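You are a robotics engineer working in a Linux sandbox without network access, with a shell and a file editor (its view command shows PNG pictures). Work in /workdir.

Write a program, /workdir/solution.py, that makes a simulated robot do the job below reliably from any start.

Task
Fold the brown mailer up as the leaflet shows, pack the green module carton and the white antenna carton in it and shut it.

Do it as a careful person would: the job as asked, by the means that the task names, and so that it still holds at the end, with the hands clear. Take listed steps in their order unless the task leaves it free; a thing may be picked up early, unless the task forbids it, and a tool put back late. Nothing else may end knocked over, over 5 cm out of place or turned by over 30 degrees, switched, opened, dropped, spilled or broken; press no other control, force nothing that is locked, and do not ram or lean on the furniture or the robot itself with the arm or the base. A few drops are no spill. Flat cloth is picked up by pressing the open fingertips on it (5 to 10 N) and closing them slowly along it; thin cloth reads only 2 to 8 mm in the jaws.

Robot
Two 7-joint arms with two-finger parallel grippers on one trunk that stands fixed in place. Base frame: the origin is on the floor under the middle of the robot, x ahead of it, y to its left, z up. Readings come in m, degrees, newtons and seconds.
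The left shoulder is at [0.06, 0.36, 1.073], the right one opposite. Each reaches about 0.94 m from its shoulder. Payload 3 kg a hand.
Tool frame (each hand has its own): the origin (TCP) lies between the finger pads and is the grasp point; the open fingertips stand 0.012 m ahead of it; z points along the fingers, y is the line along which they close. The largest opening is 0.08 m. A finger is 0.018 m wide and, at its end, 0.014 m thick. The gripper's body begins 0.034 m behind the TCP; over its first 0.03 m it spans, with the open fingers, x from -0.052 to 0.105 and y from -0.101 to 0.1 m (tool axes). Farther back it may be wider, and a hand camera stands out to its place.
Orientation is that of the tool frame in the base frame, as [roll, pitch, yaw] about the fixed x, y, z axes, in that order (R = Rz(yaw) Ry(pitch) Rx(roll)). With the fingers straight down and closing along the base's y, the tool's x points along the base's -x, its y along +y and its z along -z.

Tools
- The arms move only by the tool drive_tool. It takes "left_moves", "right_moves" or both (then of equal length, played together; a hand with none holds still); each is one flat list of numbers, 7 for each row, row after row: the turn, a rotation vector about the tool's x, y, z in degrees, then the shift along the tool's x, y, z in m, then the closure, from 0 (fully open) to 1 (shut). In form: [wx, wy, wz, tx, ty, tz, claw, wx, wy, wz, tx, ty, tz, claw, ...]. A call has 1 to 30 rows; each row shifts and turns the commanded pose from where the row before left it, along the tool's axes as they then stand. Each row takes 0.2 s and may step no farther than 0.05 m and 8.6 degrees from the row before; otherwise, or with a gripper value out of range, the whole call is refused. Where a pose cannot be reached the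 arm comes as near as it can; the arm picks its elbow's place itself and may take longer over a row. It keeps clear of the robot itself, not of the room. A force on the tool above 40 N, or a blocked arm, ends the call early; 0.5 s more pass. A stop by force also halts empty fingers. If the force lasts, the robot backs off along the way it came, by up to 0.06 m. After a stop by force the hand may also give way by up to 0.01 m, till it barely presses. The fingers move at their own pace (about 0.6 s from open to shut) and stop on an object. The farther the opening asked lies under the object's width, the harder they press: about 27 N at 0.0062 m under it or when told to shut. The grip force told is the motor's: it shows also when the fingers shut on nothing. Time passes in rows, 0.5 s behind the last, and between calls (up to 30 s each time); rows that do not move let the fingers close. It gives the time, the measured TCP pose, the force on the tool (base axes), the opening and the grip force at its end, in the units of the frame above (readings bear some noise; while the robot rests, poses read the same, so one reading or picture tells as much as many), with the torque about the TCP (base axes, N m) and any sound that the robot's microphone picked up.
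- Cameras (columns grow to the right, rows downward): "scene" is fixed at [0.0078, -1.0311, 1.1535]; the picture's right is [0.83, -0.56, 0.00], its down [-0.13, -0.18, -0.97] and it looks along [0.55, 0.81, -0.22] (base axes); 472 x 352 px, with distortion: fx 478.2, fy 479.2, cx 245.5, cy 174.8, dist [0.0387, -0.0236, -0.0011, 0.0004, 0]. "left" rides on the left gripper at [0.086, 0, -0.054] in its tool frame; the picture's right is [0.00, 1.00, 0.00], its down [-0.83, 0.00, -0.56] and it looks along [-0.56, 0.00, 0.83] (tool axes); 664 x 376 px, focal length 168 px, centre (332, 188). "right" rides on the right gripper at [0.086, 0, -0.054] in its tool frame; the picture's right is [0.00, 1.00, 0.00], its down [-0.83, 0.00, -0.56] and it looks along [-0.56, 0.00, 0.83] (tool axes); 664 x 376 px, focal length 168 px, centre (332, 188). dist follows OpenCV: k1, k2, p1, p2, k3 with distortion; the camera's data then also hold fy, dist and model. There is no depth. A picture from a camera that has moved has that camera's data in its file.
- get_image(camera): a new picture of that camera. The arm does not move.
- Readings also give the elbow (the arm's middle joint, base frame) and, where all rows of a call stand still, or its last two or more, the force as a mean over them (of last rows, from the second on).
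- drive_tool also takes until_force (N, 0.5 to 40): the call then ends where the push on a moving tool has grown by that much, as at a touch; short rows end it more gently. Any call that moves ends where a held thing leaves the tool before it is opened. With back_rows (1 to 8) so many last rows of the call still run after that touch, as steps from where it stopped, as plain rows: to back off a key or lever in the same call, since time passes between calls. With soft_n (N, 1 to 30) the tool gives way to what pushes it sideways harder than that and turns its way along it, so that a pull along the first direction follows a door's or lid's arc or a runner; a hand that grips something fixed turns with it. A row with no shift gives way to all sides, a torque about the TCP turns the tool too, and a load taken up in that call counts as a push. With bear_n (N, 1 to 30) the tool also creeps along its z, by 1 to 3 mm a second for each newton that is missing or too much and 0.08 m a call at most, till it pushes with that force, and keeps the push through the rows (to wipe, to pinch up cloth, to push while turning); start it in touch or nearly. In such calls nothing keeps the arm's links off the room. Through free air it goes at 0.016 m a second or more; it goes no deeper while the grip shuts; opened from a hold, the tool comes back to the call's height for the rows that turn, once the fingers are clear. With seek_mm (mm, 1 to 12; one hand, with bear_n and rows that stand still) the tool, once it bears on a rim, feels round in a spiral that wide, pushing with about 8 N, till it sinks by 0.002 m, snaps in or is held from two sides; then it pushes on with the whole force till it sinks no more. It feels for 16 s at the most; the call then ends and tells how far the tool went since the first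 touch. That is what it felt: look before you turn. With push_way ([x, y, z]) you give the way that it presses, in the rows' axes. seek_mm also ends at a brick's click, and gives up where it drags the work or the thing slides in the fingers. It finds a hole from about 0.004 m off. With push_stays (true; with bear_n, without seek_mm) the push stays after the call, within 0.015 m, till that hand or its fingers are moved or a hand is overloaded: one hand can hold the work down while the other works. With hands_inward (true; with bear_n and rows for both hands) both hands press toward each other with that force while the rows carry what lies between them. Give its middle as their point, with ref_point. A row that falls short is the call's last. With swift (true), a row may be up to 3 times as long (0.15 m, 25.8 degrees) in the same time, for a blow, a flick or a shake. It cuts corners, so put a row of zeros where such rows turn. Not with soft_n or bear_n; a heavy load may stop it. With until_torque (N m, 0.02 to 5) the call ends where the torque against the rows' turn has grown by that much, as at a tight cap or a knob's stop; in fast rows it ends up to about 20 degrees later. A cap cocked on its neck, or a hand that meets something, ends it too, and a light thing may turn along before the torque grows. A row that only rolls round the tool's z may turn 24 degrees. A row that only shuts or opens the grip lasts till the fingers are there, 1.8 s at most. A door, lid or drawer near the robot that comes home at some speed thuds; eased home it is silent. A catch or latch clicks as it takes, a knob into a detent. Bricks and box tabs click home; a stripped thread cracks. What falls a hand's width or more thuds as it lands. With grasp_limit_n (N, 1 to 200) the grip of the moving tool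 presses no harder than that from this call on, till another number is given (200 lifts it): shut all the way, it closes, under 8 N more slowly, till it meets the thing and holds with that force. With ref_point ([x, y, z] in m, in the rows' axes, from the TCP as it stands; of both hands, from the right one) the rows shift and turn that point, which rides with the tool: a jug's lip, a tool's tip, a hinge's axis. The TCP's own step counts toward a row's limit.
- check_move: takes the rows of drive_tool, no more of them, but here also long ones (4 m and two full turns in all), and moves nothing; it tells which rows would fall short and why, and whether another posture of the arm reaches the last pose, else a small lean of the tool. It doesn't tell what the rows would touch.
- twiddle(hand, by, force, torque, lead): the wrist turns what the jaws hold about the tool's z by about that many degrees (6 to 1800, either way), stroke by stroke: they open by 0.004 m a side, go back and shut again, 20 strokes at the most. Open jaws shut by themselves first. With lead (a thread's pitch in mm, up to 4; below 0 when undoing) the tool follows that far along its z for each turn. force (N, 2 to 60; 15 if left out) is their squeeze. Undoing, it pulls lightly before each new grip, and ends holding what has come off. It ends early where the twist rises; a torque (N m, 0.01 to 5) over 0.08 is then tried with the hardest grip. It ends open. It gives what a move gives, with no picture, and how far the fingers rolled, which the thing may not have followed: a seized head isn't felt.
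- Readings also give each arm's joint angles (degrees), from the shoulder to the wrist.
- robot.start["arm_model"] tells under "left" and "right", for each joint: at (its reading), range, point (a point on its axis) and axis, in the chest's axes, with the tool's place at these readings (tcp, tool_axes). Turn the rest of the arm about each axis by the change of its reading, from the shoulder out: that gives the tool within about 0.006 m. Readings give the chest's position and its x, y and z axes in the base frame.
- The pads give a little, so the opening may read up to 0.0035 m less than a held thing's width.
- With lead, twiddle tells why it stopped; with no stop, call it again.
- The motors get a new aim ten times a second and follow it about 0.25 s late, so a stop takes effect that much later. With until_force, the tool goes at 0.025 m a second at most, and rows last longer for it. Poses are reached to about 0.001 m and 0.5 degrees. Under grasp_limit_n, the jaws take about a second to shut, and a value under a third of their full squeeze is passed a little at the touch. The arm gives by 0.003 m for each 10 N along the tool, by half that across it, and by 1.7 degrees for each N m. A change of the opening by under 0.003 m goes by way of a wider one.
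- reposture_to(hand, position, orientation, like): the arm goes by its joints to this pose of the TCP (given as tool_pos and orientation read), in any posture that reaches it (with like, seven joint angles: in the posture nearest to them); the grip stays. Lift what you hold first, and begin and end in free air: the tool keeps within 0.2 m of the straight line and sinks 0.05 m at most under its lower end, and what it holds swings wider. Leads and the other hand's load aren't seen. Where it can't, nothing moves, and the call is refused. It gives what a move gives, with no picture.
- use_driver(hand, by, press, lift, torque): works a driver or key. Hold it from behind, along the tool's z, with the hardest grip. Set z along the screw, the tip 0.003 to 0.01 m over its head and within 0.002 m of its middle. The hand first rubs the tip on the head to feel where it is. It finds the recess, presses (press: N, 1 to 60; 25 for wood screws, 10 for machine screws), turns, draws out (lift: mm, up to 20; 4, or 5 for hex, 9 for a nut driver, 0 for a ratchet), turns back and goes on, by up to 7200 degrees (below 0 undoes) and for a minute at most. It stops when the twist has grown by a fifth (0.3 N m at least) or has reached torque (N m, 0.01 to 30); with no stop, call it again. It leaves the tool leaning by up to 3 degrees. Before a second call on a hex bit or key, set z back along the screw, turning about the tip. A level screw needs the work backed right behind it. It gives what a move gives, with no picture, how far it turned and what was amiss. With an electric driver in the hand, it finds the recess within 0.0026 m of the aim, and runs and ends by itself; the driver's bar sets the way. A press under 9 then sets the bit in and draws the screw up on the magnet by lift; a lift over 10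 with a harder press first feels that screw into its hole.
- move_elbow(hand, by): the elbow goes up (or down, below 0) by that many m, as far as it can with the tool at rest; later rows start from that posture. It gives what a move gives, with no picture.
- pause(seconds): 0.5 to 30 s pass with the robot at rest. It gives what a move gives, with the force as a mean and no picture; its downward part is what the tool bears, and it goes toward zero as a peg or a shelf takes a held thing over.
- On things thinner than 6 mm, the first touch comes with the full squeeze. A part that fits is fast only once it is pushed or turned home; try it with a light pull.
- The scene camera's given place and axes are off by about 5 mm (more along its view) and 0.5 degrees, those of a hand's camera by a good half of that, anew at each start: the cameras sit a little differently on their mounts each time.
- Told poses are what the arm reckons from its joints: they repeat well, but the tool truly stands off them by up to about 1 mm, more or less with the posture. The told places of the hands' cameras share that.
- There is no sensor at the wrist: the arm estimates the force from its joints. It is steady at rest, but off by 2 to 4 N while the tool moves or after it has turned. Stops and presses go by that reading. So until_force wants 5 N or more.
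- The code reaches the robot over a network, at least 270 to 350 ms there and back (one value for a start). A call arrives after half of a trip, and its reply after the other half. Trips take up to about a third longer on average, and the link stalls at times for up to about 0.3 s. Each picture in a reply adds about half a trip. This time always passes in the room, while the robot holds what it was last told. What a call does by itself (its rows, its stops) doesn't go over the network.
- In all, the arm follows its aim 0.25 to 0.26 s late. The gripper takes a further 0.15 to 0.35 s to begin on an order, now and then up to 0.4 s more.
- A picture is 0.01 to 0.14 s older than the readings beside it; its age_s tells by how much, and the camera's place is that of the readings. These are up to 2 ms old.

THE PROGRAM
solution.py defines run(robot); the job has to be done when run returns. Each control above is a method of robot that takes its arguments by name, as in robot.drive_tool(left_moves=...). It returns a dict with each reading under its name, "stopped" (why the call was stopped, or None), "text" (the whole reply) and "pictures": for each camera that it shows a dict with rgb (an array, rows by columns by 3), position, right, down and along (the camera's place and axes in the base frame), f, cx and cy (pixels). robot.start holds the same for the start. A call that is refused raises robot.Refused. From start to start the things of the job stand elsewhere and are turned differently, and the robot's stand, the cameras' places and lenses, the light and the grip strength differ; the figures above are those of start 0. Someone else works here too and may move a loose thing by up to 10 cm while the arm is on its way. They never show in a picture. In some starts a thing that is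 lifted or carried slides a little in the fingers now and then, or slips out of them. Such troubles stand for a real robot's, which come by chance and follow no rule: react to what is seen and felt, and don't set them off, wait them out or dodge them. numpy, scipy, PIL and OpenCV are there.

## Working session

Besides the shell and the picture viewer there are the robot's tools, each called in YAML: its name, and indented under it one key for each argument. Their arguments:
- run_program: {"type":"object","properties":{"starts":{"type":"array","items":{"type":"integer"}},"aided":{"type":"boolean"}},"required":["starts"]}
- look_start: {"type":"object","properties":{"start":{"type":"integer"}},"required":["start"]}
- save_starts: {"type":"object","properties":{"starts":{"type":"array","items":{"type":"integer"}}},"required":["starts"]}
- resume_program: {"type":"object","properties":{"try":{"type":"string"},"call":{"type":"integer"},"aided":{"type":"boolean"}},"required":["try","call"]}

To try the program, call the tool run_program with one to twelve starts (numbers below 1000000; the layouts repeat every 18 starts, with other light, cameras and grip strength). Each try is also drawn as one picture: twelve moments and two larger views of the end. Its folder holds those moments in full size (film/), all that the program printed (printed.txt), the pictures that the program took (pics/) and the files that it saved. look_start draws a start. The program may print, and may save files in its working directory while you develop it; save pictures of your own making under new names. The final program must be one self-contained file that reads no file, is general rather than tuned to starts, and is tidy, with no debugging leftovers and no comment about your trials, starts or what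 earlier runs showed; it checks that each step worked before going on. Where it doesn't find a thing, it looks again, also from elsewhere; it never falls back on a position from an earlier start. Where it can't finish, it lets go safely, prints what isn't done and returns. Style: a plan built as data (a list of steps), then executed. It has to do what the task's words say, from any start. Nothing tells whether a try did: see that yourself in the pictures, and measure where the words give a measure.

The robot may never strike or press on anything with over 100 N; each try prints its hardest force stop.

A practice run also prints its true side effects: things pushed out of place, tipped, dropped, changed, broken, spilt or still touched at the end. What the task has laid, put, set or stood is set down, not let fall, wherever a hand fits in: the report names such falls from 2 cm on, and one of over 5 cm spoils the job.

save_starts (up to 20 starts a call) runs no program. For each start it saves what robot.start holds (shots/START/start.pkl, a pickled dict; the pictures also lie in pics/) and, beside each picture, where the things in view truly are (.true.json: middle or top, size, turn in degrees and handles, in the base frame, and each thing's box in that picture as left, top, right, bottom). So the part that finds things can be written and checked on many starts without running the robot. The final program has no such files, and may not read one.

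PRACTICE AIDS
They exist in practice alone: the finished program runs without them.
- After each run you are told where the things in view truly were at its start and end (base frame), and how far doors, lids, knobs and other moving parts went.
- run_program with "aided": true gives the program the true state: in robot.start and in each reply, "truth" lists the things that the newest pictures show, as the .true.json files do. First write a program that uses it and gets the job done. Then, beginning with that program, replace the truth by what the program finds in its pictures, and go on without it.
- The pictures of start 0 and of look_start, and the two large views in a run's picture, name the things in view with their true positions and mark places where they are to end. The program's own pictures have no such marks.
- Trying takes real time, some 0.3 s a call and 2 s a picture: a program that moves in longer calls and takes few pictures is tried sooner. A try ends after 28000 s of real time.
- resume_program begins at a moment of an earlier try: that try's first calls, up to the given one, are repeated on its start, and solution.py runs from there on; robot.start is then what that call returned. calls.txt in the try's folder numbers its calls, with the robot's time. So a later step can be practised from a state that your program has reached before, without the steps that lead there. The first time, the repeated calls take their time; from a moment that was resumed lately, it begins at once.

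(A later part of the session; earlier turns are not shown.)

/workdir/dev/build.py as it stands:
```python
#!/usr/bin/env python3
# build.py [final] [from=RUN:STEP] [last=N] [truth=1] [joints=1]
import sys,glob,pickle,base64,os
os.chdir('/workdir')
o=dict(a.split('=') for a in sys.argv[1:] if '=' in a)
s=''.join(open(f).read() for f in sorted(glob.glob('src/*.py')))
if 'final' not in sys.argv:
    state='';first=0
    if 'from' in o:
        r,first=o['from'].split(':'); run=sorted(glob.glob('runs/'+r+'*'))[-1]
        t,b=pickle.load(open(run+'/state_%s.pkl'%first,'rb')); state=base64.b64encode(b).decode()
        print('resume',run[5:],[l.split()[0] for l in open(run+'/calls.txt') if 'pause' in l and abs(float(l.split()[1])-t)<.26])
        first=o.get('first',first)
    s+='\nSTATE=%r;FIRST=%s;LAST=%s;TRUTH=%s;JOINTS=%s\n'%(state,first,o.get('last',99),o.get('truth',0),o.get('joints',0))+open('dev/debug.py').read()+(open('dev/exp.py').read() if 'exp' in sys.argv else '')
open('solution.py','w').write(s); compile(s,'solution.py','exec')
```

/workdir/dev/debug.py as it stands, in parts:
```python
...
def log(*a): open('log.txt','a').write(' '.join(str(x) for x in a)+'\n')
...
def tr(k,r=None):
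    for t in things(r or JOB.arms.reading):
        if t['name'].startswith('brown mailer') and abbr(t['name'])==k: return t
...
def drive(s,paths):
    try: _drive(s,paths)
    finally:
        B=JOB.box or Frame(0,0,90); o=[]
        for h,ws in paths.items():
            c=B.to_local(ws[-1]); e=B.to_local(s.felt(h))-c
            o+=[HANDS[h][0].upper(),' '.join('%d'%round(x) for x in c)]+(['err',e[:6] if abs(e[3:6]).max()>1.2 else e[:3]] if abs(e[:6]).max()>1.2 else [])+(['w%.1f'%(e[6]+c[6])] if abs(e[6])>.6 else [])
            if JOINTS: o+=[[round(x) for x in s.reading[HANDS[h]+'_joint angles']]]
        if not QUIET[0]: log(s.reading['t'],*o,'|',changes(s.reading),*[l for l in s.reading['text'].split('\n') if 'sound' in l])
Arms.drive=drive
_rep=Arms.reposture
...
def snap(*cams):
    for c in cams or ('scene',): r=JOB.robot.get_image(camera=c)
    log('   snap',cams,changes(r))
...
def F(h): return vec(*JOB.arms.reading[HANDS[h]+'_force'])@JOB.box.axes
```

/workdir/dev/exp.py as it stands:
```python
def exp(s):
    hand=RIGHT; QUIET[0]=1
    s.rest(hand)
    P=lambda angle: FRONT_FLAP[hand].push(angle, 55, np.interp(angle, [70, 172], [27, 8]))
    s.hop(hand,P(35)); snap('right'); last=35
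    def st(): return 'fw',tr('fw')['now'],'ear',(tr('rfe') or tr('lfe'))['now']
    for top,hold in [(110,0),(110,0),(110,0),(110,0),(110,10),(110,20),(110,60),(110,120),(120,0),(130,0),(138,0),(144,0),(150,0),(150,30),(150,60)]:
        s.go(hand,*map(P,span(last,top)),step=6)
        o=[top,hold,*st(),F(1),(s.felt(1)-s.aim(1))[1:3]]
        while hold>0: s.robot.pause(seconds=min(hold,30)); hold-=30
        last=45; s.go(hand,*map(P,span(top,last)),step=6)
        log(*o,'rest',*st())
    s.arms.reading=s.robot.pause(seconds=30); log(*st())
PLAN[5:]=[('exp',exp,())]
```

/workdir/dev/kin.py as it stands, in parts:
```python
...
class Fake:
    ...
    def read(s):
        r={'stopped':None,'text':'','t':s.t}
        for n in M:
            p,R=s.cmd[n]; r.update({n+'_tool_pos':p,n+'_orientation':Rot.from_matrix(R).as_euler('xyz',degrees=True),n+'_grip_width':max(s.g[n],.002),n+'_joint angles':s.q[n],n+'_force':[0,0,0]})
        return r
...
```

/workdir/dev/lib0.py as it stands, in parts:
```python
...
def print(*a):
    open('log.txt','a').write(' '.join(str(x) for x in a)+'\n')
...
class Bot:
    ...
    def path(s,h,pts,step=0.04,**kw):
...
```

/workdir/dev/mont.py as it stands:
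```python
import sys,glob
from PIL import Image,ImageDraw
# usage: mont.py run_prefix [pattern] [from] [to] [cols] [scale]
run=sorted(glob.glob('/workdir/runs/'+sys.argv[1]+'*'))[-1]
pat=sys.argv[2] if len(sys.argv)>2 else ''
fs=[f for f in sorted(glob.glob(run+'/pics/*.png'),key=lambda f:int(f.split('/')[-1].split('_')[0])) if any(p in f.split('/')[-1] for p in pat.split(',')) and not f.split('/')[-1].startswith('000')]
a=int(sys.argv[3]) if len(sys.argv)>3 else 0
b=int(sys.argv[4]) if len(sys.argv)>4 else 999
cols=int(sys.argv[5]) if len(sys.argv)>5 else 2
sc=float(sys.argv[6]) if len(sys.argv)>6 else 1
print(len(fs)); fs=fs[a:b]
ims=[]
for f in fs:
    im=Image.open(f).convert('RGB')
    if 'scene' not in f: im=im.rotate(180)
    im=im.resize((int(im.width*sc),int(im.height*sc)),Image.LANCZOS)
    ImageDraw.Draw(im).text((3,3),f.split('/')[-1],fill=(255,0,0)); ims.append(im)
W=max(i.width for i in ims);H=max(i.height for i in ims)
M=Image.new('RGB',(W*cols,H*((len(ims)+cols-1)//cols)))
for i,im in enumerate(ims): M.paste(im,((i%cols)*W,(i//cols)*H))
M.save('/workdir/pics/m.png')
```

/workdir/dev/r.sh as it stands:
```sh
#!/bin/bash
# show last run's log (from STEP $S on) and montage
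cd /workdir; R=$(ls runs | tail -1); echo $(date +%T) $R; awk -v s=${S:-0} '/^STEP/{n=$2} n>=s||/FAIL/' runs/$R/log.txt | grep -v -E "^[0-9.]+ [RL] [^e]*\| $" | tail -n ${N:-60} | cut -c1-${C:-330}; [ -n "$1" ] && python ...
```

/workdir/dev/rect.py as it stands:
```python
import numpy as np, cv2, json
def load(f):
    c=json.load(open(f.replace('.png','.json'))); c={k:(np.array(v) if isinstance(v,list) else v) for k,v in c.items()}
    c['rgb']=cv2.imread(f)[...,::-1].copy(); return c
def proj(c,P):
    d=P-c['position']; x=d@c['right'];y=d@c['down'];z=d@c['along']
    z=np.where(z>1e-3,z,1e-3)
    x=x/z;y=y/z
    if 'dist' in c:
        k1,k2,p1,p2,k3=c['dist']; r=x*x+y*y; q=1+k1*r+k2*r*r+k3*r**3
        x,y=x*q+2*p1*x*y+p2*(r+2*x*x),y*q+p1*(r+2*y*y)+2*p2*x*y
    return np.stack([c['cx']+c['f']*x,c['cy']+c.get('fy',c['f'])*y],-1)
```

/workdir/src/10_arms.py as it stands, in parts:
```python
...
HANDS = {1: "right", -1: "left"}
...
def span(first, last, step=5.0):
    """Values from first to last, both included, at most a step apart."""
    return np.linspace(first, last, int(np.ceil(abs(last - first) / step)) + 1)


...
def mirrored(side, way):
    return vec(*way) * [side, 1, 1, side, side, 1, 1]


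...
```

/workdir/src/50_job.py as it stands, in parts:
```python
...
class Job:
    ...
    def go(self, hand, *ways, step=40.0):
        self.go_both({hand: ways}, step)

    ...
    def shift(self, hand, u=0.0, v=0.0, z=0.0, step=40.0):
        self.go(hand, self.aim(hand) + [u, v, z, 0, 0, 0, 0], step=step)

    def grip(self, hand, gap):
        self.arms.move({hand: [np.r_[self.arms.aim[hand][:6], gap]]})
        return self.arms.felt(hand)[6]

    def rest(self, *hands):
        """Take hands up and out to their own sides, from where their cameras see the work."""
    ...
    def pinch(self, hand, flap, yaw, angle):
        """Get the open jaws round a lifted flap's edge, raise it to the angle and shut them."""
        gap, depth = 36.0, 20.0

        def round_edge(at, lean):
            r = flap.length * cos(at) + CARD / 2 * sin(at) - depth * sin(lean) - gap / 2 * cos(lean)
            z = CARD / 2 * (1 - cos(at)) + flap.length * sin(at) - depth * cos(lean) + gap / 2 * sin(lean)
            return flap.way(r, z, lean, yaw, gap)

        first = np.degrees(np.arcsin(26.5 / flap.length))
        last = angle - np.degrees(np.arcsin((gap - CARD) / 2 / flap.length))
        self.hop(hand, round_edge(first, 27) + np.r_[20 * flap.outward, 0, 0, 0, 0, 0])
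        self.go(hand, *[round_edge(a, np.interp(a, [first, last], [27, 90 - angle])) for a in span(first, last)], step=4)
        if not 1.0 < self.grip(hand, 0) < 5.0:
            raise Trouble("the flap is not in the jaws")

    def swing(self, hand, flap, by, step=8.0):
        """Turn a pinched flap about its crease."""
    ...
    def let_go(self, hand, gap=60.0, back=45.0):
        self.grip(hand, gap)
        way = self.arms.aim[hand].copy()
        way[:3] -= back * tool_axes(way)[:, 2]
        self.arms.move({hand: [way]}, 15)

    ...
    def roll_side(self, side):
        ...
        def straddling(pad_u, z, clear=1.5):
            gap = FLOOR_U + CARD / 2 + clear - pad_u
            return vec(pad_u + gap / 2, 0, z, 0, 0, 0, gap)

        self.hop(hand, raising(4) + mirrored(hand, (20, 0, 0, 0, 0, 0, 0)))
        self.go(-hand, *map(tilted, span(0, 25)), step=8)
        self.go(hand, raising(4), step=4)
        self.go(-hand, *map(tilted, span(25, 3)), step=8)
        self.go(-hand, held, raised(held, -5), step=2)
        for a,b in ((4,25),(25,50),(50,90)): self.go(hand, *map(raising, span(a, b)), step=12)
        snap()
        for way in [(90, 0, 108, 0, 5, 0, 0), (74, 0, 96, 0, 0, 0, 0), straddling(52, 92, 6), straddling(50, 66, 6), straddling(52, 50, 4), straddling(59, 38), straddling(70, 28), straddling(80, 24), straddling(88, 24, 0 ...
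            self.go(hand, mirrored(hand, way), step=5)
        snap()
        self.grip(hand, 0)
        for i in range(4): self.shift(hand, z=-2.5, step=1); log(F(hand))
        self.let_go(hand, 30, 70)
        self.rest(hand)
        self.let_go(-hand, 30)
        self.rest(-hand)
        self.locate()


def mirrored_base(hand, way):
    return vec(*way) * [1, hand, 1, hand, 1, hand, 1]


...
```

resume_program:
  try: "047_start0"
  call: 151
  aided: true

```text
start 0: the program ran to its end; ended at 529 s after 78 calls; force stops 0; side effects: none; picture: runs/049_start0/film.png
truly, at the start (base frame, m): brown mailer middle [0.443, 0.05, 0.741], turned -77.0 degrees; green module carton middle [0.665, 0.307, 0.749], turned -151.0 degrees; brown mailer inside top [0.447, 0.051, 0.743], turned -77.0 degrees; white antenna carton middle [0.76, -0.343, 0.749], turned 175.0 degrees; brown mailer left lid wing middle [0.597, 0.201, 0.741], turned to 0.0 degrees (shut 90.0, open 0.0); brown mailer left back ear middle [0.503, 0.19, 0.741], turned to 0.0 degrees (shut 90.0, open 0.0); green test plug middle [0.609, -0.61, 0.746], turned 90.0 degrees; green test plug middle [0.609, -0.57, 0.746], turned 90.0 degrees; brown mailer lid middle [0.622, 0.093, 0.741], turned to -0.0 degrees (shut 90.0, open 0.0); brown mailer back wall middle [0.533, 0.072, 0.741], turned to -0.0 degrees (shut 90.0, open 0.0); brown mailer left outer wall middle [0.413, 0.176, 0.741], turned to 0.0 degrees (shut 90.0, open 0.0); yellow test plug middle [0.609, -0.55, 0.746], turned 90.0 degrees; brown mailer left wall top middle [0.404, 0.21, 0.741], turned to 0.0 degrees (shut 90.0, open 0.0); brown mailer left inner wall middle [0.396, 0.244, 0.741], turned to 0.0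 degrees (shut 90.0, open 0.0); brown mailer tuck flap middle [0.708, 0.113, 0.741], turned to -0.0 degrees (shut 90.0, open 0.0); yellow test plug middle [0.609, -0.51, 0.746], turned 90.0 degrees
truly, at the end (base frame, m): brown mailer middle [0.476, -0.002, 0.741], turned -90.0 degrees; green module carton middle [0.665, 0.307, 0.749], turned -151.0 degrees; white antenna carton middle [0.76, -0.343, 0.749], turned 175.0 degrees; brown mailer right lid wing middle [0.553, -0.113, 0.864], turned to -1.1 degrees (shut 90.0, open 0.0); brown mailer left lid wing middle [0.553, 0.108, 0.864], turned to 0.5 degrees (shut 90.0, open 0.0); brown mailer right wall top middle [0.475, -0.146, 0.789], turned to 43.3 degrees (shut 90.0, open 0.0); brown mailer left wall top middle [0.477, 0.135, 0.794], turned to 38.3 degrees (shut 90.0, open 0.0); brown mailer right inner wall middle [0.475, -0.118, 0.807], turned to 64.0 degrees (shut 90.0, open 0.0); red test plug middle [0.609, -0.45, 0.746], turned 90.0 degrees; brown mailer left inner wall middle [0.477, 0.107, 0.81], turned to 66.4 degrees (shut 90.0, open 0.0); brown mailer right outer wall middle [0.475, -0.123, 0.764], turned to 44.3 degrees (shut 90.0, open 0.0); brown mailer right back ear middle [0.513, -0.098, 0.775], turned to 88.2 degrees (shut 90.0, open 0.0); brown mailer left outer wall middle [0.477, 0.116, 0.766], turned to 51.5 degrees (shut 90.0, open 0.0); brown mailer left back ear middle [0.515, 0.094, 0.775], turned to 87.9 degrees (shut 90.0, open 0.0); red test plug middle [0.609, -0.49, 0.746], turned 90.0 degrees; blue test plug middle [0.609, 0.505, 0.746], turned 90.0 degrees
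truly, parts that move: brown mailer left lid wing turns from 90 (shut) to 0 (open) degrees: 0 at the start, 0 to 0.5 on the way, 0.5 at the end; brown mailer left back ear turns from 90 (shut) to 0 (open) degrees: 0 at the start, 0 to 96.3 on the way, 87.9 at the end; brown mailer lid turns from 90 (shut) to 0 (open) degrees: -0 at the start, -0.4 to -0 on the way, -0.4 at the end; brown mailer back wall turns from 90 (shut) to 0 (open) degrees: -0 at the start, -0 to 88.7 on the way, 79.7 at the end; brown mailer left outer wall turns from 90 (shut) to 0 (open) degrees: 0 at the start, 0 to 90.6 on the way, 51.5 at the end; brown mailer left wall top turns from 90 (shut) to 0 (open) degrees: 0 at the start, 0 to 74.8 on the way, 38.3 at the end; brown mailer left inner wall turns from 90 (shut) to 0 (open) degrees: 0 at the start, 0 to 112.2 on the way, 66.4 at the end; brown mailer tuck flap turns from 90 (shut) to 0 (open) degrees: -0 at the start, -0 to -0 on the way, -0 at the end
```

```bash
cd /workdir && N=80 C=170 dev/r.sh "g" -4 999 2
```

```text
03:46:00 049_start0
STEP 13 roll a side wall (1,) 388.4
390.7 R 298 86 170 90 20 0 80 | G=(665,307,749,-151,0) W=(760,-343,749,175,0) box=(474,-2,741,0,0) lbe=96 rbe=100
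393.7 L -50 -70 45 -90 -30 0 60 | bw=89 fw=74 lfe=97 rfe=97
394.9 L -50 -61 45 -90 -30 0 30 | fw=78
396.5 L -50 -61 45 -90 -30 0 0 w2.9 | fw=90
398.9 R 242 -4 4 90 24 0 0 | bw=87
401.9 L -50 -31 93 -83 -31 23 0 w2.9 | box=(480,-3,768,0,25) bw=81
403.9 R 222 -4 4 90 24 0 0 err [3.2 0.5 0.4] | box=(480,2,768,-1,24) row=2
406.9 L -50 -59 51 -89 -30 3 0 err [-1.4  1.1  0.5] w2.9 | box=(476,1,746,1,2) riw=6 row=9 rwt=7
409.1 L -50 -61 40 -90 -30 0 0 err [-2.1  0.7  4.6] w2.9 | box=(476,0,742,1,0)
411.1 R 209 -4 43 90 38 0 0 | riw=9 row=18 rwt=10
413.8 R 185 -4 78 51 38 0 0 | riw=6 row=43 rwt=7
418.0 R 113 -4 115 0 12 0 0 | row=84
   snap () 
420.2 R 90 0 108 0 5 0 0 | riw=12 row=91 rwt=14
421.8 R 74 0 96 0 0 0 0 | riw=14 rwt=37
423.7 R 79 0 92 0 0 0 54 | riw=11 rwt=55
426.2 R 78 0 66 0 0 0 56 err [-1.3 -0.3  1. ] | riw=16 row=88 rwt=76
428.4 R 78 0 50 0 0 0 52 | rbe=96 riw=56 rwt=60
429.8 R 80 0 38 0 0 0 42 | rbe=90 riw=59 rwt=74
431.2 R 86 0 28 0 0 0 31 err [-1.2  0.   1.2] w29.5 | bw=83 rfe=93 riw=73 rwt=80
432.4 R 91 0 24 0 0 0 21 err [-1.3 -0.2  1.4] w19.7 | rfe=90 riw=83 rwt=84
434.0 R 94 0 24 0 0 0 12 err [-0.8 -0.7  1.2] w13.4 | box=(476,-2,741,0,0) riw=103 row=90 rwt=71
   snap () 
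436.4 R 94 0 24 0 0 0 0 err [ 1.4 -0.8  1.4] w9.1 | riw=111 rwt=69
437.8 R 94 0 21 0 0 0 0 err [ 1.3 -0.7  3.9] w9.1 | 
[ 6.3 -3.8  8.9]
439.2 R 94 0 19 0 0 0 0 err [ 1.3 -0.6  6.4] w9.1 | 
[ 7.9 -6.7 14.1]
440.6 R 94 0 16 0 0 0 0 err [ 1.2 -0.6  8.8] w9.1 | 
[ 8.8 -9.4 21.7]
442.0 R 94 0 14 0 0 0 0 err [ 1.1 -0.5 11.3] w9.1 | 
[11.4 -7.6 25.1]
444.4 R 94 0 14 0 0 0 30 err [ 1.3 -1.3 11.5] | riw=98 rwt=67
446.2 R 94 0 84 0 0 0 30 | rbe=88 riw=65 row=52 rwt=45
451.9 L -50 -61 40 -90 -30 0 30 err [-0.4  0.3  4.2] | box=(474,-2,741,0,0)
   pose [474.2  -2.2 740. ] -0.2 G=(665,307,749,-151,0) W=(760,-343,749,175,0) box=(474,-2,741,0,0) lbe=96 rbe=88 riw=65 rlw=-1 row=52 rwt=45
STEP 14 roll a side wall (-1,) 459.1
463.3 R 50 -70 45 90 30 0 60 err [-1.1 -0.7  1.3] | row=48
471.5 R 50 -31 93 83 31 23 0 w2.9 | box=(482,-3,768,0,25) bw=80
473.3 L -222 -4 4 -90 -24 0 0 err [-4.1  0.3 -0.3] | box=(482,-6,768,0,24)
476.3 R 50 -59 51 89 30 3 0 err [0.9 1.6 0.1] w2.9 | box=(477,-5,745,-1,2) liw=6 low=9 lwt=6 riw=67 row=46
478.5 R 50 -62 40 90 30 0 0 err [1.6 1.8 4.6] w2.9 | box=(477,-4,741,-1,0)
480.6 L -209 -4 43 -90 -38 0 0 | liw=9 low=19 lwt=10
483.1 L -185 -4 78 -51 -38 0 0 | liw=7 low=43 lwt=7
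487.4 L -113 -4 116 0 -12 0 0 | liw=5 low=84
   snap () 
489.6 L -90 0 108 0 -5 0 0 | liw=12 low=91 lwt=14
491.2 L -74 0 96 0 0 0 0 | liw=14 lwt=38
492.9 L -79 0 92 0 0 0 54 w53.2 | liw=12 lwt=55
495.5 L -78 0 66 0 0 0 56 err [ 0.4 -0.1  1.3] | liw=18 low=88 lwt=75
497.1 L -78 0 50 0 0 0 52 | liw=51 low=90 lwt=65
498.5 L -80 0 38 0 0 0 42 | lbe=90 liw=65 low=88 lwt=69
500.4 L -86 0 28 0 0 0 31 | lfe=93 liw=86
501.6 L -91 0 24 0 0 0 21 | lfe=91 liw=98
503.1 L -94 0 24 0 0 0 12 w12.6 | liw=107 low=90
   snap () 
505.2 L -94 0 24 0 0 0 0 w9.0 | liw=112
506.6 L -94 0 22 0 0 0 0 err [-1.1  0.2  2.7] w9.0 | 
[-4.2 -4.   5.8]
508.1 L -94 0 19 0 0 0 0 err [-1.   0.2  5.2] w9.0 | 
[-5.3 -5.8 10.9]
509.5 L -94 0 16 0 0 0 0 err [-1.   0.3  7.6] w9.0 | 
[-7.4 -7.6 15.4]
510.9 L -94 0 14 0 0 0 0 err [-0.9  0.4 10. ] w9.0 | 
[-8.4 -7.5 22.5]
513.9 L -94 0 14 0 0 0 30 err [-2.3 -0.2  9.9] | liw=105 lwt=62
515.7 L -94 0 84 0 0 0 30 | box=(477,-2,742,0,0) lbe=88 liw=66 low=52 lwt=38
521.5 R 50 -62 40 90 30 0 30 err [-0.   1.5  4.4] | 
522.9 R 73 -62 79 90 30 0 30 | riw=64 row=44 rwt=43
   pose [476.2  -2.  740. ] -0.2 G=(665,307,749,-151,0) W=(760,-343,749,175,0) box=(476,-2,741,0,0) lbe=88 liw=66 low=52 lwt=38 rbe=88 riw=64 rlw=-1 row=44 rwt=43
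STEP 15 end () 528.7
10
```

```bash
cd /workdir && python3 - <<'EOF'
s=open('src/50_job.py').read()
s=s.replace("straddling(80, 24), straddling(88, 24, 0)]","straddling(80, 22), straddling(80, 19), straddling(80, 16), straddling(86, 16, 0.5)]")
s=s.replace('''        for i in range(4): self.shift(hand, z=-2.5, step=1); log(F(hand))
''','''        snap('right'); log(self.arms.reading['text'][:200])
''')
open('src/50_job.py','w').write(s)
EOF
python3 dev/build.py from=047:13 last=13
```

```text
resume 047_start0 ['151']
```

resume_program:
  try: "047_start0"
  call: 151
  aided: true

```text
start 0: the program ran to its end; ended at 456 s after 39 calls; force stops 0; side effects: none; picture: runs/050_start0/film.png
truly, at the start (base frame, m): brown mailer middle [0.443, 0.05, 0.741], turned -77.0 degrees; green module carton middle [0.665, 0.307, 0.749], turned -151.0 degrees; brown mailer inside top [0.447, 0.051, 0.743], turned -77.0 degrees; white antenna carton middle [0.76, -0.343, 0.749], turned 175.0 degrees; brown mailer left lid wing middle [0.597, 0.201, 0.741], turned to 0.0 degrees (shut 90.0, open 0.0); brown mailer left back ear middle [0.503, 0.19, 0.741], turned to 0.0 degrees (shut 90.0, open 0.0); green test plug middle [0.609, -0.61, 0.746], turned 90.0 degrees; green test plug middle [0.609, -0.57, 0.746], turned 90.0 degrees; brown mailer lid middle [0.622, 0.093, 0.741], turned to -0.0 degrees (shut 90.0, open 0.0); brown mailer back wall middle [0.533, 0.072, 0.741], turned to -0.0 degrees (shut 90.0, open 0.0); brown mailer left outer wall middle [0.413, 0.176, 0.741], turned to 0.0 degrees (shut 90.0, open 0.0); yellow test plug middle [0.609, -0.55, 0.746], turned 90.0 degrees; brown mailer left wall top middle [0.404, 0.21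, 0.741], turned to 0.0 degrees (shut 90.0, open 0.0); brown mailer left inner wall middle [0.396, 0.244, 0.741], turned to 0.0 degrees (shut 90.0, open 0.0); brown mailer tuck flap middle [0.708, 0.113, 0.741], turned to -0.0 degrees (shut 90.0, open 0.0); yellow test plug middle [0.609, -0.51, 0.746], turned 90.0 degrees
truly, at the end (base frame, m): brown mailer middle [0.475, -0.001, 0.741], turned -90.0 degrees; green module carton middle [0.665, 0.307, 0.749], turned -151.0 degrees; white antenna carton middle [0.76, -0.343, 0.749], turned 175.0 degrees; brown mailer right lid wing middle [0.551, -0.112, 0.865], turned to -1.2 degrees (shut 90.0, open 0.0); brown mailer left lid wing middle [0.55, 0.109, 0.865], turned to 0.5 degrees (shut 90.0, open 0.0); brown mailer left inner wall middle [0.474, 0.198, 0.742], turned to 0.3 degrees (shut 90.0, open 0.0); brown mailer right wall top middle [0.475, -0.139, 0.794], turned to 46.7 degrees (shut 90.0, open 0.0); red test plug middle [0.609, -0.45, 0.746], turned 90.0 degrees; brown mailer right inner wall middle [0.475, -0.11, 0.81], turned to 58.2 degrees (shut 90.0, open 0.0); brown mailer left wall top middle [0.474, 0.163, 0.742], turned to 0.2 degrees (shut 90.0, open 0.0); brown mailer right outer wall middle [0.475, -0.12, 0.766], turned to 51.0 degrees (shut 90.0, open 0.0); brown mailer right back ear middle [0.512, -0.097, 0.775], turned to 88.1 degrees (shut 90.0, open 0.0); red test plug middle [0.609, -0.49, 0.746], turned 90.0 degrees; brown mailer left back ear middle [0.512, 0.091, 0.775], turned to 96.2 degrees (shut 90.0, open 0.0); brown mailer left outer wall middle [0.474, 0.129, 0.742], turned to 0.0 degrees (shut 90.0, open 0.0); blue test plug middle [0.609, 0.505, 0.746], turned 90.0 degrees
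truly, parts that move: brown mailer left lid wing turns from 90 (shut) to 0 (open) degrees: 0 at the start, 0 to 0.5 on the way, 0.5 at the end; brown mailer left back ear turns from 90 (shut) to 0 (open) degrees: 0 at the start, 0 to 96.3 on the way, 96.2 at the end; brown mailer lid turns from 90 (shut) to 0 (open) degrees: -0 at the start, -0.4 to -0 on the way, -0.4 at the end; brown mailer back wall turns from 90 (shut) to 0 (open) degrees: -0 at the start, -0 to 88.7 on the way, 83.7 at the end; brown mailer left outer wall turns from 90 (shut) to 0 (open) degrees: 0 at the start, 0 to 0.1 on the way, 0 at the end; brown mailer left wall top turns from 90 (shut) to 0 (open) degrees: 0 at the start, 0 to 0.2 on the way, 0.2 at the end; brown mailer left inner wall turns from 90 (shut) to 0 (open) degrees: 0 at the start, 0 to 0.4 on the way, 0.3 at the end; brown mailer tuck flap turns from 90 (shut) to 0 (open) degrees: -0 at the start, -0 to -0 on the way, -0 at the end
```

```bash
cd /workdir && N=22 C=170 dev/r.sh "g" -4 999 2
```

```text
03:51:21 050_start0
428.4 R 78 0 50 0 0 0 52 | rbe=96 riw=56 rwt=60
429.8 R 80 0 38 0 0 0 42 | rbe=90 riw=59 rwt=74
431.2 R 86 0 28 0 0 0 31 err [-1.2  0.   1.2] w29.5 | bw=83 rfe=93 riw=73 rwt=80
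432.4 R 91 0 22 0 0 0 21 w22.0 | rfe=90 riw=84 rwt=83
433.4 R 91 0 19 0 0 0 21 err [-1.5 -0.4  1.5] | 
434.4 R 91 0 16 0 0 0 21 err [-1.5 -0.1  4.4] | 
435.9 R 93 0 16 0 0 0 14 err [-3.7  0.1  4.7] w18.1 | riw=90 rwt=79
   snap () 
437.8 R 93 0 16 0 0 0 0 err [-3.2  0.3  4.9] w17.1 | riw=92
   snap ('right',) 
t: 437.8
left_tool_pos: [0.4134, 0.0555, 0.795]
left_orientation: [179.8, 30.2, 90.2]
left_force: [2.1, 5.6, 11.6]
left_mean force: [2.4, 4.61, 11.15]
left_torque: [-0.74, 0.27, -0.42]
left_grip_width
441.2 R 93 0 16 0 0 0 30 err [ 0.2 -0.4  6.1] | riw=97 rwt=69
443.0 R 93 0 86 0 0 0 30 | rbe=88 riw=58 row=51 rwt=47
449.1 L -50 -61 40 -90 -30 0 30 err [-1.1  0.3  4.4] | 
   pose [474.8  -1.2 740. ] 0.2 G=(665,307,749,-151,0) W=(760,-343,749,175,0) box=(475,-1,741,0,0) lbe=96 rbe=88 riw=58 rlw=-1 row=51 rwt=47
STEP 14 roll a side wall (-1,) 456.3
6
```

```bash
cd /workdir && python3 - <<'EOF'
s=open('src/50_job.py').read()
s=s.replace("straddling(80, 22), straddling(80, 19), straddling(80, 16), straddling(86, 16, 0.5)]","straddling(80, 25), (95.3, 0, 25, 0, 0, 0, 7), (95.3, 0, 21, 0, 0, 0, 7), (95.3, 0, 17, 0, 0, 0, 7), (95.3, 0, 13, 0, 0, 0, 7)]")
s=s.replace('''        snap()
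        self.grip(hand, 0)
        snap('right'); log(self.arms.reading['text'][:200])
''','''        snap('right'); log([l for l in self.arms.reading['text'].split('\\n') if not l.startswith(('left','right'))], list(self.arms.reading))
''')
open('src/50_job.py','w').write(s)
EOF
python3 dev/build.py from=047:13 last=13
```

```text
resume 047_start0 ['151']
```

resume_program:
  try: "047_start0"
  call: 151
  aided: true

```text
start 0: the program ran to its end; ended at 455 s after 38 calls; force stops 0; side effects: none; picture: runs/051_start0/film.png
truly, at the start (base frame, m): brown mailer middle [0.443, 0.05, 0.741], turned -77.0 degrees; green module carton middle [0.665, 0.307, 0.749], turned -151.0 degrees; brown mailer inside top [0.447, 0.051, 0.743], turned -77.0 degrees; white antenna carton middle [0.76, -0.343, 0.749], turned 175.0 degrees; brown mailer left lid wing middle [0.597, 0.201, 0.741], turned to 0.0 degrees (shut 90.0, open 0.0); brown mailer left back ear middle [0.503, 0.19, 0.741], turned to 0.0 degrees (shut 90.0, open 0.0); green test plug middle [0.609, -0.61, 0.746], turned 90.0 degrees; green test plug middle [0.609, -0.57, 0.746], turned 90.0 degrees; brown mailer lid middle [0.622, 0.093, 0.741], turned to -0.0 degrees (shut 90.0, open 0.0); brown mailer back wall middle [0.533, 0.072, 0.741], turned to -0.0 degrees (shut 90.0, open 0.0); brown mailer left outer wall middle [0.413, 0.176, 0.741], turned to 0.0 degrees (shut 90.0, open 0.0); yellow test plug middle [0.609, -0.55, 0.746], turned 90.0 degrees; brown mailer left wall top middle [0.404, 0.21, 0.741], turned to 0.0 degrees (shut 90.0, open 0.0); brown mailer left inner wall middle [0.396, 0.244, 0.741], turned to 0.0 degrees (shut 90.0, open 0.0); brown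 mailer tuck flap middle [0.708, 0.113, 0.741], turned to -0.0 degrees (shut 90.0, open 0.0); yellow test plug middle [0.609, -0.51, 0.746], turned 90.0 degrees
truly, at the end (base frame, m): brown mailer middle [0.475, -0.002, 0.741], turned -90.0 degrees; green module carton middle [0.665, 0.307, 0.749], turned -151.0 degrees; white antenna carton middle [0.76, -0.343, 0.749], turned 175.0 degrees; brown mailer right lid wing middle [0.553, -0.113, 0.864], turned to -1.2 degrees (shut 90.0, open 0.0); brown mailer left lid wing middle [0.552, 0.108, 0.865], turned to 0.5 degrees (shut 90.0, open 0.0); brown mailer right wall top middle [0.475, -0.14, 0.794], turned to 40.0 degrees (shut 90.0, open 0.0); brown mailer left inner wall middle [0.475, 0.197, 0.742], turned to 0.4 degrees (shut 90.0, open 0.0); red test plug middle [0.609, -0.45, 0.746], turned 90.0 degrees; brown mailer right inner wall middle [0.475, -0.112, 0.811], turned to 63.4 degrees (shut 90.0, open 0.0); brown mailer left wall top middle [0.475, 0.163, 0.742], turned to 0.2 degrees (shut 90.0, open 0.0); brown mailer right outer wall middle [0.475, -0.12, 0.766], turned to 51.4 degrees (shut 90.0, open 0.0); brown mailer right back ear middle [0.513, -0.098, 0.775], turned to 87.9 degrees (shut 90.0, open 0.0); red test plug middle [0.609, -0.49, 0.746], turned 90.0 degrees; brown mailer left back ear middle [0.513, 0.09, 0.775], turned to 96.2 degrees (shut 90.0, open 0.0); brown mailer left outer wall middle [0.475, 0.128, 0.742], turned to 0.2 degrees (shut 90.0, open 0.0); blue test plug middle [0.609, 0.505, 0.746], turned 90.0 degrees
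truly, parts that move: brown mailer left lid wing turns from 90 (shut) to 0 (open) degrees: 0 at the start, 0 to 0.5 on the way, 0.5 at the end; brown mailer left back ear turns from 90 (shut) to 0 (open) degrees: 0 at the start, 0 to 96.3 on the way, 96.2 at the end; brown mailer lid turns from 90 (shut) to 0 (open) degrees: -0 at the start, -0.5 to -0 on the way, -0.4 at the end; brown mailer back wall turns from 90 (shut) to 0 (open) degrees: -0 at the start, -0 to 88.7 on the way, 83.2 at the end; brown mailer left outer wall turns from 90 (shut) to 0 (open) degrees: 0 at the start, 0 to 0.2 on the way, 0.2 at the end; brown mailer left wall top turns from 90 (shut) to 0 (open) degrees: 0 at the start, 0 to 0.2 on the way, 0.2 at the end; brown mailer left inner wall turns from 90 (shut) to 0 (open) degrees: 0 at the start, 0 to 0.4 on the way, 0.4 at the end; brown mailer tuck flap turns from 90 (shut) to 0 (open) degrees: -0 at the start, -0 to -0 on the way, -0 at the end
```

```bash
cd /workdir && N=16 C=900 dev/r.sh "g" -4 999 2
```

```text
03:56:37 051_start0
428.5 R 78 0 50 0 0 0 52 err [-1.2 -0.1  0.7] | rbe=96 riw=56 rwt=60
429.9 R 80 0 38 0 0 0 42 | rbe=90 riw=62 rwt=71
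431.8 R 86 0 28 0 0 0 31 | rfe=92 riw=81
433.0 R 91 0 25 0 0 0 21 err [-1.5 -0.4  1.1] | bw=83 riw=92 rwt=73
434.5 R 95 0 25 0 0 0 7 w9.2 | rfe=90 riw=111 row=90 rwt=69
435.5 R 95 0 21 0 0 0 7 err [-0.7 -0.4  4.3] w9.2 | 
436.5 R 95 0 17 0 0 0 7 err [-0.9 -0.3  8.2] w9.2 | 
437.5 R 95 0 13 0 0 0 7 err [-0.9  0.2  9.2] w9.2 | riw=109 rwt=71
   snap ('right',) 
['t: 437.5', 'chest position: [-0.0007, 0.0001, 1.0731]', 'chest axes: [[1.0, 0.0, 0.0006], [0.0, 1.0, 0.0], [-0.0006, 0.0, 1.0]]'] ['stopped', 'text', 't', 'left_tool_pos', 'left_orientation', 'left_force', 'left_torque', 'left_grip_width', 'left_gripper_force', 'left_joint angles', 'left_elbow', 'right_tool_pos', 'right_orientation', 'right_force', 'right_torque', 'right_grip_width', 'right_gripper_force', 'right_joint angles', 'right_elbow', "right joints allow a turn about the tool's z of", 'chest position', 'chest axes', 'truth', 'pictures']
440.2 R 95 0 13 0 0 0 30 err [-0.9 -0.3  9.5] | riw=101 rwt=65
442.0 R 95 0 83 0 0 0 30 | box=(476,-2,742,0,0) rbe=88 riw=64 row=53 rwt=40
445.8 R 298 86 170 90 20 0 80 | row=51
447.7 L -50 -61 40 -90 -30 0 30 err [-0.3  1.1  4.4] | 
   pose [475.   -2.2 740. ] 0.0 G=(665,307,749,-151,0) W=(760,-343,749,175,0) box=(475,-2,741,0,0) lbe=96 rbe=88 riw=63 rlw=-1 row=51 rwt=40
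STEP 14 roll a side wall (-1,) 454.9
5
```

```bash
cd /workdir && ls runs/051*/pics/*.png && python3 - <<'EOF'
from PIL import Image
import glob
f=sorted(glob.glob('runs/051*/pics/*right.png'))[0]
im=Image.open(f).rotate(180); im.crop((182,20,482,320)).resize((1050,1050),Image.LANCZOS).save('pics/m.png')
EOF
```

```text
runs/051_start0/pics/215_scene.png
runs/051_start0/pics/228_right.png
runs/051_start0/pics/236_left.png
runs/051_start0/pics/237_right.png
runs/051_start0/pics/238_scene.png
```

View /workdir/pics/m.png

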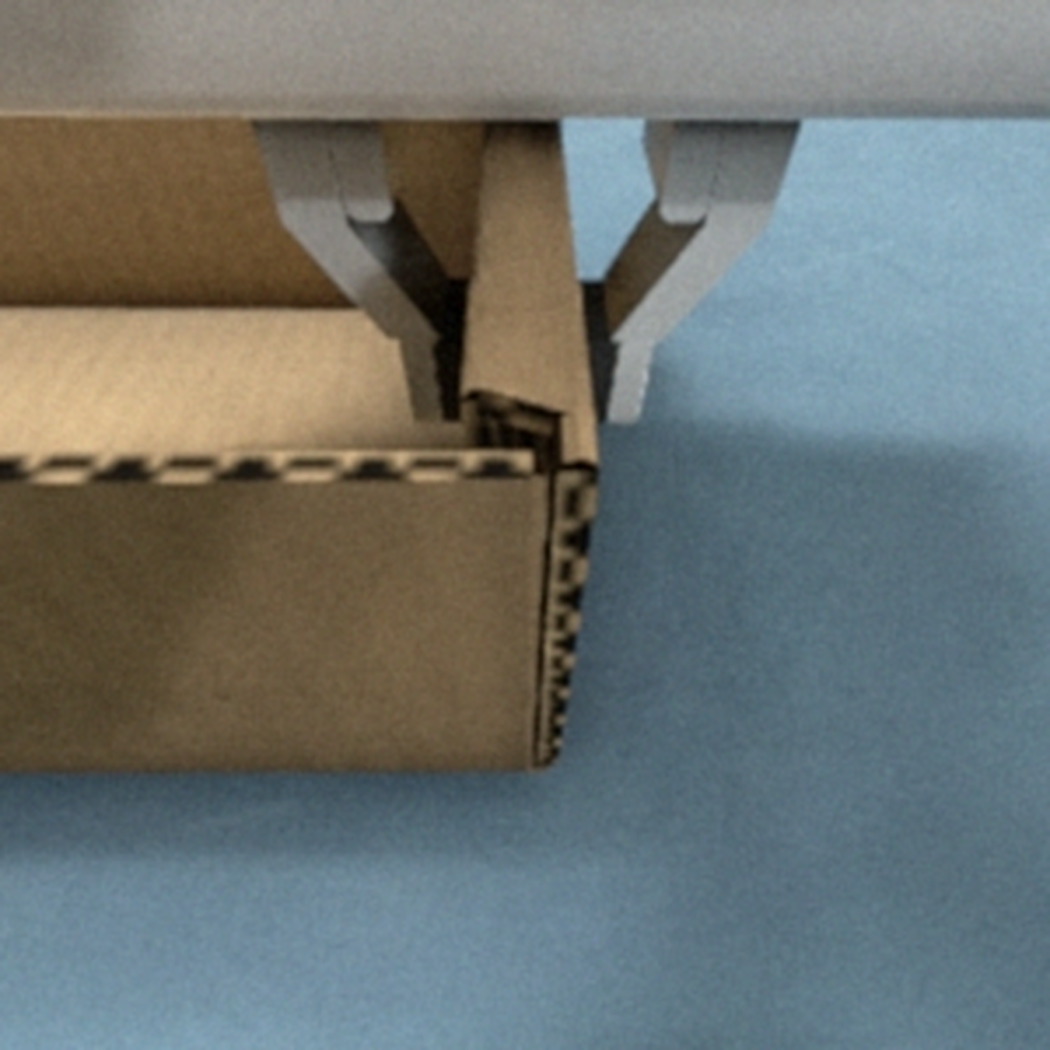

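```bash
cd /workdir && python3 - <<'EOF'
s=open('src/50_job.py').read()
a=s.index("        for a,b in ((4,25)"); b=s.index("def mirrored_base")
s=s[:a]+'''        self.go(hand, *map(raising, span(4, 90)), step=12)
        over = [(90, 0, 108, 0, 5, 0, 0), (74, 0, 96, 0, 0, 0, 0), straddling(52, 92, 6), straddling(50, 66, 6),
                straddling(52, 50, 4), straddling(59, 38), straddling(70, 28), straddling(80, 23)]
        self.go(hand, *[mirrored(hand, way) for way in over], step=5)

    def seat_tabs(self, side):
        hand = side * self.first
        def W(u,z,g,v=0): self.go(hand, mirrored(hand, (u,v,z,0,0,0,g)), step=1.5); log(F(hand), self.arms.reading[HANDS[hand]+'_gripper_force'])
        def ok():
            W(91,23,21); return tr(HANDS[hand][0]+'wt')['now']+tr(HANDS[hand][0]+'iw')['now']>175
        for i in range(1):
            W(94.8,22,9.5); W(94.8,17,9.5); W(94.8,11,9.5); W(95.3,11,0); W(95.3,11,14); W(95.3,22,14)
            if ok(): break
            W(96.5,22,9.5); W(96.5,11,9.5); W(96.5,11,0); W(96.5,11,14); W(96.5,22,14)
            if ok(): break
            W(99,22,11); W(99,11,11); W(99,11,8); W(99,11,14); W(96.5,22,14)
            if ok(): break
        self.let_go(hand, 30, 70)
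        self.rest(hand)
        self.let_go(-hand, 30)
        self.rest(-hand)
        self.locate()


'''+s[b:]
for k in ('1','-1'):
    s=s.replace('''    ("roll a side wall", Job.roll_side, (%s,)),
'''%k,'''    ("roll a side wall", Job.roll_side, (%s,)),
    ("seat its tabs", Job.seat_tabs, (%s,)),
'''%(k,k))
open('src/50_job.py','w').write(s)
s=open('dev/debug.py').read()
s=s.replace("*[l for l in s.reading['text'].split('\\n') if 'sound' in l])","*[l[:100] for l in s.reading['text'].split('\\n') if not l.startswith(('left','right','t:','chest'))])")
open('dev/debug.py','w').write(s)
EOF
python3 dev/build.py from=047:13 last=14
```

```text
resume 047_start0 ['151']
```

resume_program:
  try: "047_start0"
  call: 151
  aided: true

```text
start 0: the program ran to its end; ended at 427 s after 19 calls; force stops 0; side effects: trial box front is still touched; trial box right side is still touched; trial box right inner is still touched; picture: runs/052_start0/film.png
truly, at the start (base frame, m): brown mailer middle [0.443, 0.05, 0.741], turned -77.0 degrees; green module carton middle [0.665, 0.307, 0.749], turned -151.0 degrees; brown mailer inside top [0.447, 0.051, 0.743], turned -77.0 degrees; white antenna carton middle [0.76, -0.343, 0.749], turned 175.0 degrees; brown mailer left lid wing middle [0.597, 0.201, 0.741], turned to 0.0 degrees (shut 90.0, open 0.0); brown mailer left back ear middle [0.503, 0.19, 0.741], turned to 0.0 degrees (shut 90.0, open 0.0); green test plug middle [0.609, -0.61, 0.746], turned 90.0 degrees; green test plug middle [0.609, -0.57, 0.746], turned 90.0 degrees; brown mailer lid middle [0.622, 0.093, 0.741], turned to -0.0 degrees (shut 90.0, open 0.0); brown mailer back wall middle [0.533, 0.072, 0.741], turned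 to -0.0 degrees (shut 90.0, open 0.0); brown mailer left outer wall middle [0.413, 0.176, 0.741], turned to 0.0 degrees (shut 90.0, open 0.0); yellow test plug middle [0.609, -0.55, 0.746], turned 90.0 degrees; brown mailer left wall top middle [0.404, 0.21, 0.741], turned to 0.0 degrees (shut 90.0, open 0.0); brown mailer left inner wall middle [0.396, 0.244, 0.741], turned to 0.0 degrees (shut 90.0, open 0.0); brown mailer tuck flap middle [0.708, 0.113, 0.741], turned to -0.0 degrees (shut 90.0, open 0.0); yellow test plug middle [0.609, -0.51, 0.746], turned 90.0 degrees
truly, at the end (base frame, m): brown mailer middle [0.476, -0.001, 0.742], turned -90.0 degrees; brown mailer inside top [0.48, -0.001, 0.743], turned -90.0 degrees; white antenna carton middle [0.76, -0.343, 0.749], turned 175.0 degrees; brown mailer right inner wall middle [0.476, -0.093, 0.776], turned to 115.3 degrees (shut 90.0, open 0.0); brown mailer right outer wall middle [0.476, -0.099, 0.773], turned to 90.2 degrees (shut 90.0, open 0.0); brown mailer right wall top middle [0.476, -0.096, 0.806], turned to 63.4 degrees (shut 90.0, open 0.0); brown mailer right front ear middle [0.442, -0.096, 0.772], turned to 89.7 degrees (shut 90.0, open 0.0); brown mailer left front ear middle [0.441, 0.09, 0.772], turned to 97.0 degrees (shut 90.0, open 0.0); brown mailer front wall middle [0.414, -0.001, 0.773], turned to 89.3 degrees (shut 90.0, open 0.0); brown mailer left back ear middle [0.514, 0.091, 0.775], turned to 96.2 degrees (shut 90.0, open 0.0); brown mailer left outer wall middle [0.475, 0.129, 0.742], turned to 0.6 degrees (shut 90.0, open 0.0); brown mailer back wall middle [0.541, -0.001, 0.773], turned to 82.8 degrees (shut 90.0, open 0.0); brown mailer right lid wing middle [0.554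, -0.111, 0.864], turned to -1.2 degrees (shut 90.0, open 0.0); brown mailer left wall top middle [0.475, 0.164, 0.742], turned to 0.2 degrees (shut 90.0, open 0.0); brown mailer lid middle [0.553, -0.001, 0.863], turned to -0.6 degrees (shut 90.0, open 0.0); brown mailer left inner wall middle [0.475, 0.198, 0.743], turned to 0.4 degrees (shut 90.0, open 0.0)
truly, parts that move: brown mailer left lid wing turns from 90 (shut) to 0 (open) degrees: 0 at the start, 0 to 0.5 on the way, 0.5 at the end; brown mailer left back ear turns from 90 (shut) to 0 (open) degrees: 0 at the start, 0 to 96.3 on the way, 96.2 at the end; brown mailer lid turns from 90 (shut) to 0 (open) degrees: -0 at the start, -0.6 to -0 on the way, -0.6 at the end; brown mailer back wall turns from 90 (shut) to 0 (open) degrees: -0 at the start, -0 to 88.7 on the way, 82.8 at the end; brown mailer left outer wall turns from 90 (shut) to 0 (open) degrees: 0 at the start, 0 to 0.6 on the way, 0.6 at the end; brown mailer left wall top turns from 90 (shut) to 0 (open) degrees: 0 at the start, 0 to 0.2 on the way, 0.2 at the end; brown mailer left inner wall turns from 90 (shut) to 0 (open) degrees: 0 at the start, 0 to 0.4 on the way, 0.4 at the end; brown mailer tuck flap turns from 90 (shut) to 0 (open) degrees: -0 at the start, -0 to -0 on the way, -0 at the end
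```

```bash
cd /workdir && S=14 N=50 C=200 dev/r.sh "g" -4 999 2
```

```text
04:01:11 052_start0
STEP 14 seat its tabs (1,) 423.6
425.0 R 95 0 22 0 0 0 10 err [-1.3 -0.   0.8] | riw=113 rwt=66
[-2.2  0.8  2.9] 7.9
426.0 R 95 0 17 0 0 0 10 err [-0.6 -0.9  5.6] w10.5 | box=(475,-2,742,0,0) bw=83 riw=115 rwt=63 stopped in row 1 (right hand): the held thing left the tool; the commanded pose is now the measured 
FAIL Trouble('stopped in row 1 (right hand): the held thing left the tool; the commanded pose is now the measured one') [[17, 22, 25, 140, 91, 14, -140], [30, 25, 2, 138, -2, 17, 34]]
   snap ('left', 'right', 'scene') riw=113
3
```

```bash
cd /workdir && cat > /tmp/r2.py <<'EOF'
import sys,glob; sys.path.insert(0,'dev')
from rect import *
f=sorted(glob.glob('runs/044*/pics/*right.png'))[-1]; c=load(f); print(c['position'])
def rect(c,u0,u1,v0,v1,s,z=.743):
    U,V=np.meshgrid(np.arange(u0,u1,1/s),np.arange(v1,v0,-1/s))
    P=np.stack([.4738+V/1000,-.0021-U/1000,0*U+z],-1); p=proj(c,P).astype('f4')
    im=cv2.remap(c['rgb'],p[...,0],p[...,1],cv2.INTER_CUBIC)
    for u in range(u0,u1,10): cv2.line(im,((u-u0)*s,0),((u-u0)*s,12),(255,0,0)); cv2.putText(im,str(u),((u-u0)*s,24),0,.4,(255,0,0))
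    return im
a=rect(c,70,120,-55,20,8)
f=sorted(glob.glob('runs/044*/pics/*left.png'))[-1]; c=load(f); print(c['position'])
b=rect(c,-250,-200,-55,20,8)
cv2.imwrite('pics/m.png',np.hstack([a,b])[...,::-1])
cv2.imwrite('pics/m2.png',cv2.resize(c['rgb'][::-1,::-1,::-1],None,fx=1.8,fy=1.8,interpolation=cv2.INTER_CUBIC))
EOF
python3 /tmp/r2.py
```

```text
[ 0.4167 -0.0563  0.8165]
[0.4712 0.2954 0.7758]
```

View /workdir/pics/m.png

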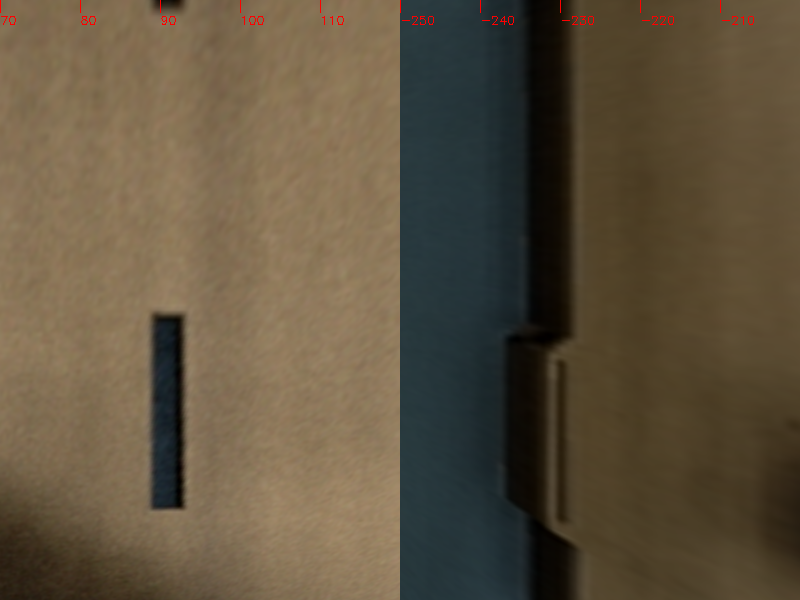

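View /workdir/pics/m2.png

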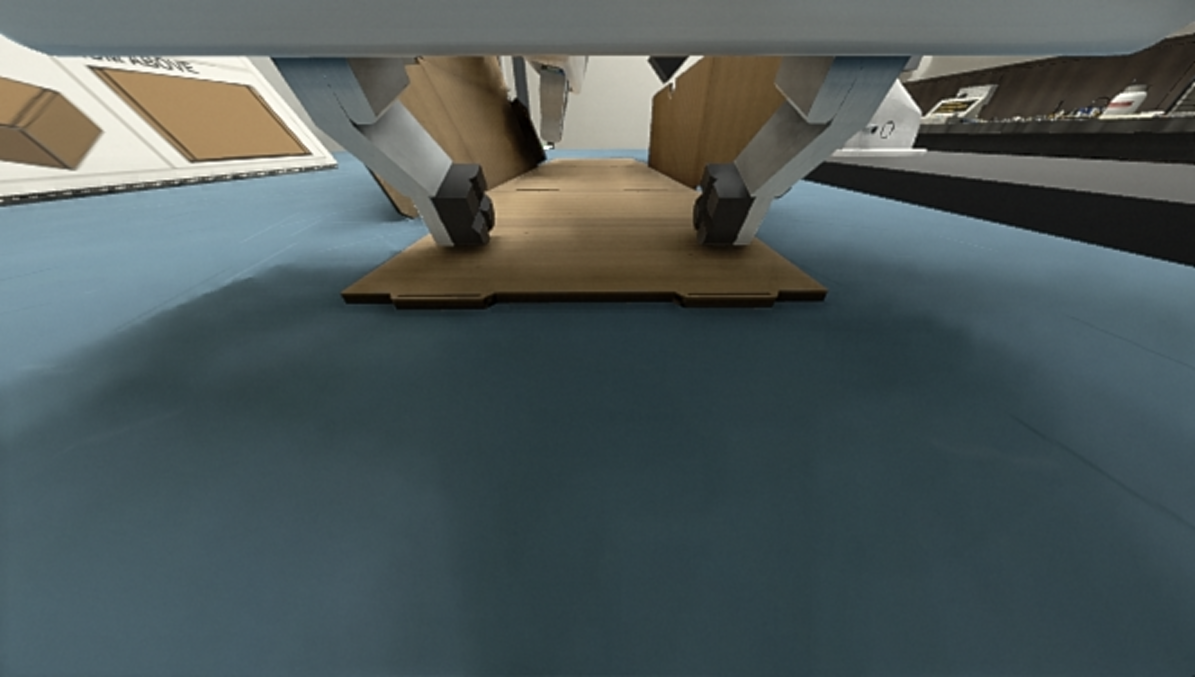

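```bash
cd /workdir && python3 - <<'EOF'
s=open('src/50_job.py').read()
s=s.replace('''        def W(u,z,g,v=0): self.go(hand, mirrored(hand, (u,v,z,0,0,0,g)), step=1.5); log(F(hand), self.arms.reading[HANDS[hand]+'_gripper_force'])
''','''        def W(u,z,g,v=0):
            for i in range(4):
                try: self.go(hand, mirrored(hand, (u,v,z,0,0,0,g)), step=1.5); break
                except Trouble: pass
            log(F(hand), self.arms.reading[HANDS[hand]+'_gripper_force'])
''')
open('src/50_job.py','w').write(s)
EOF
python3 dev/build.py from=052:14 last=14
```

```text
resume 052_start0 ['165']
```

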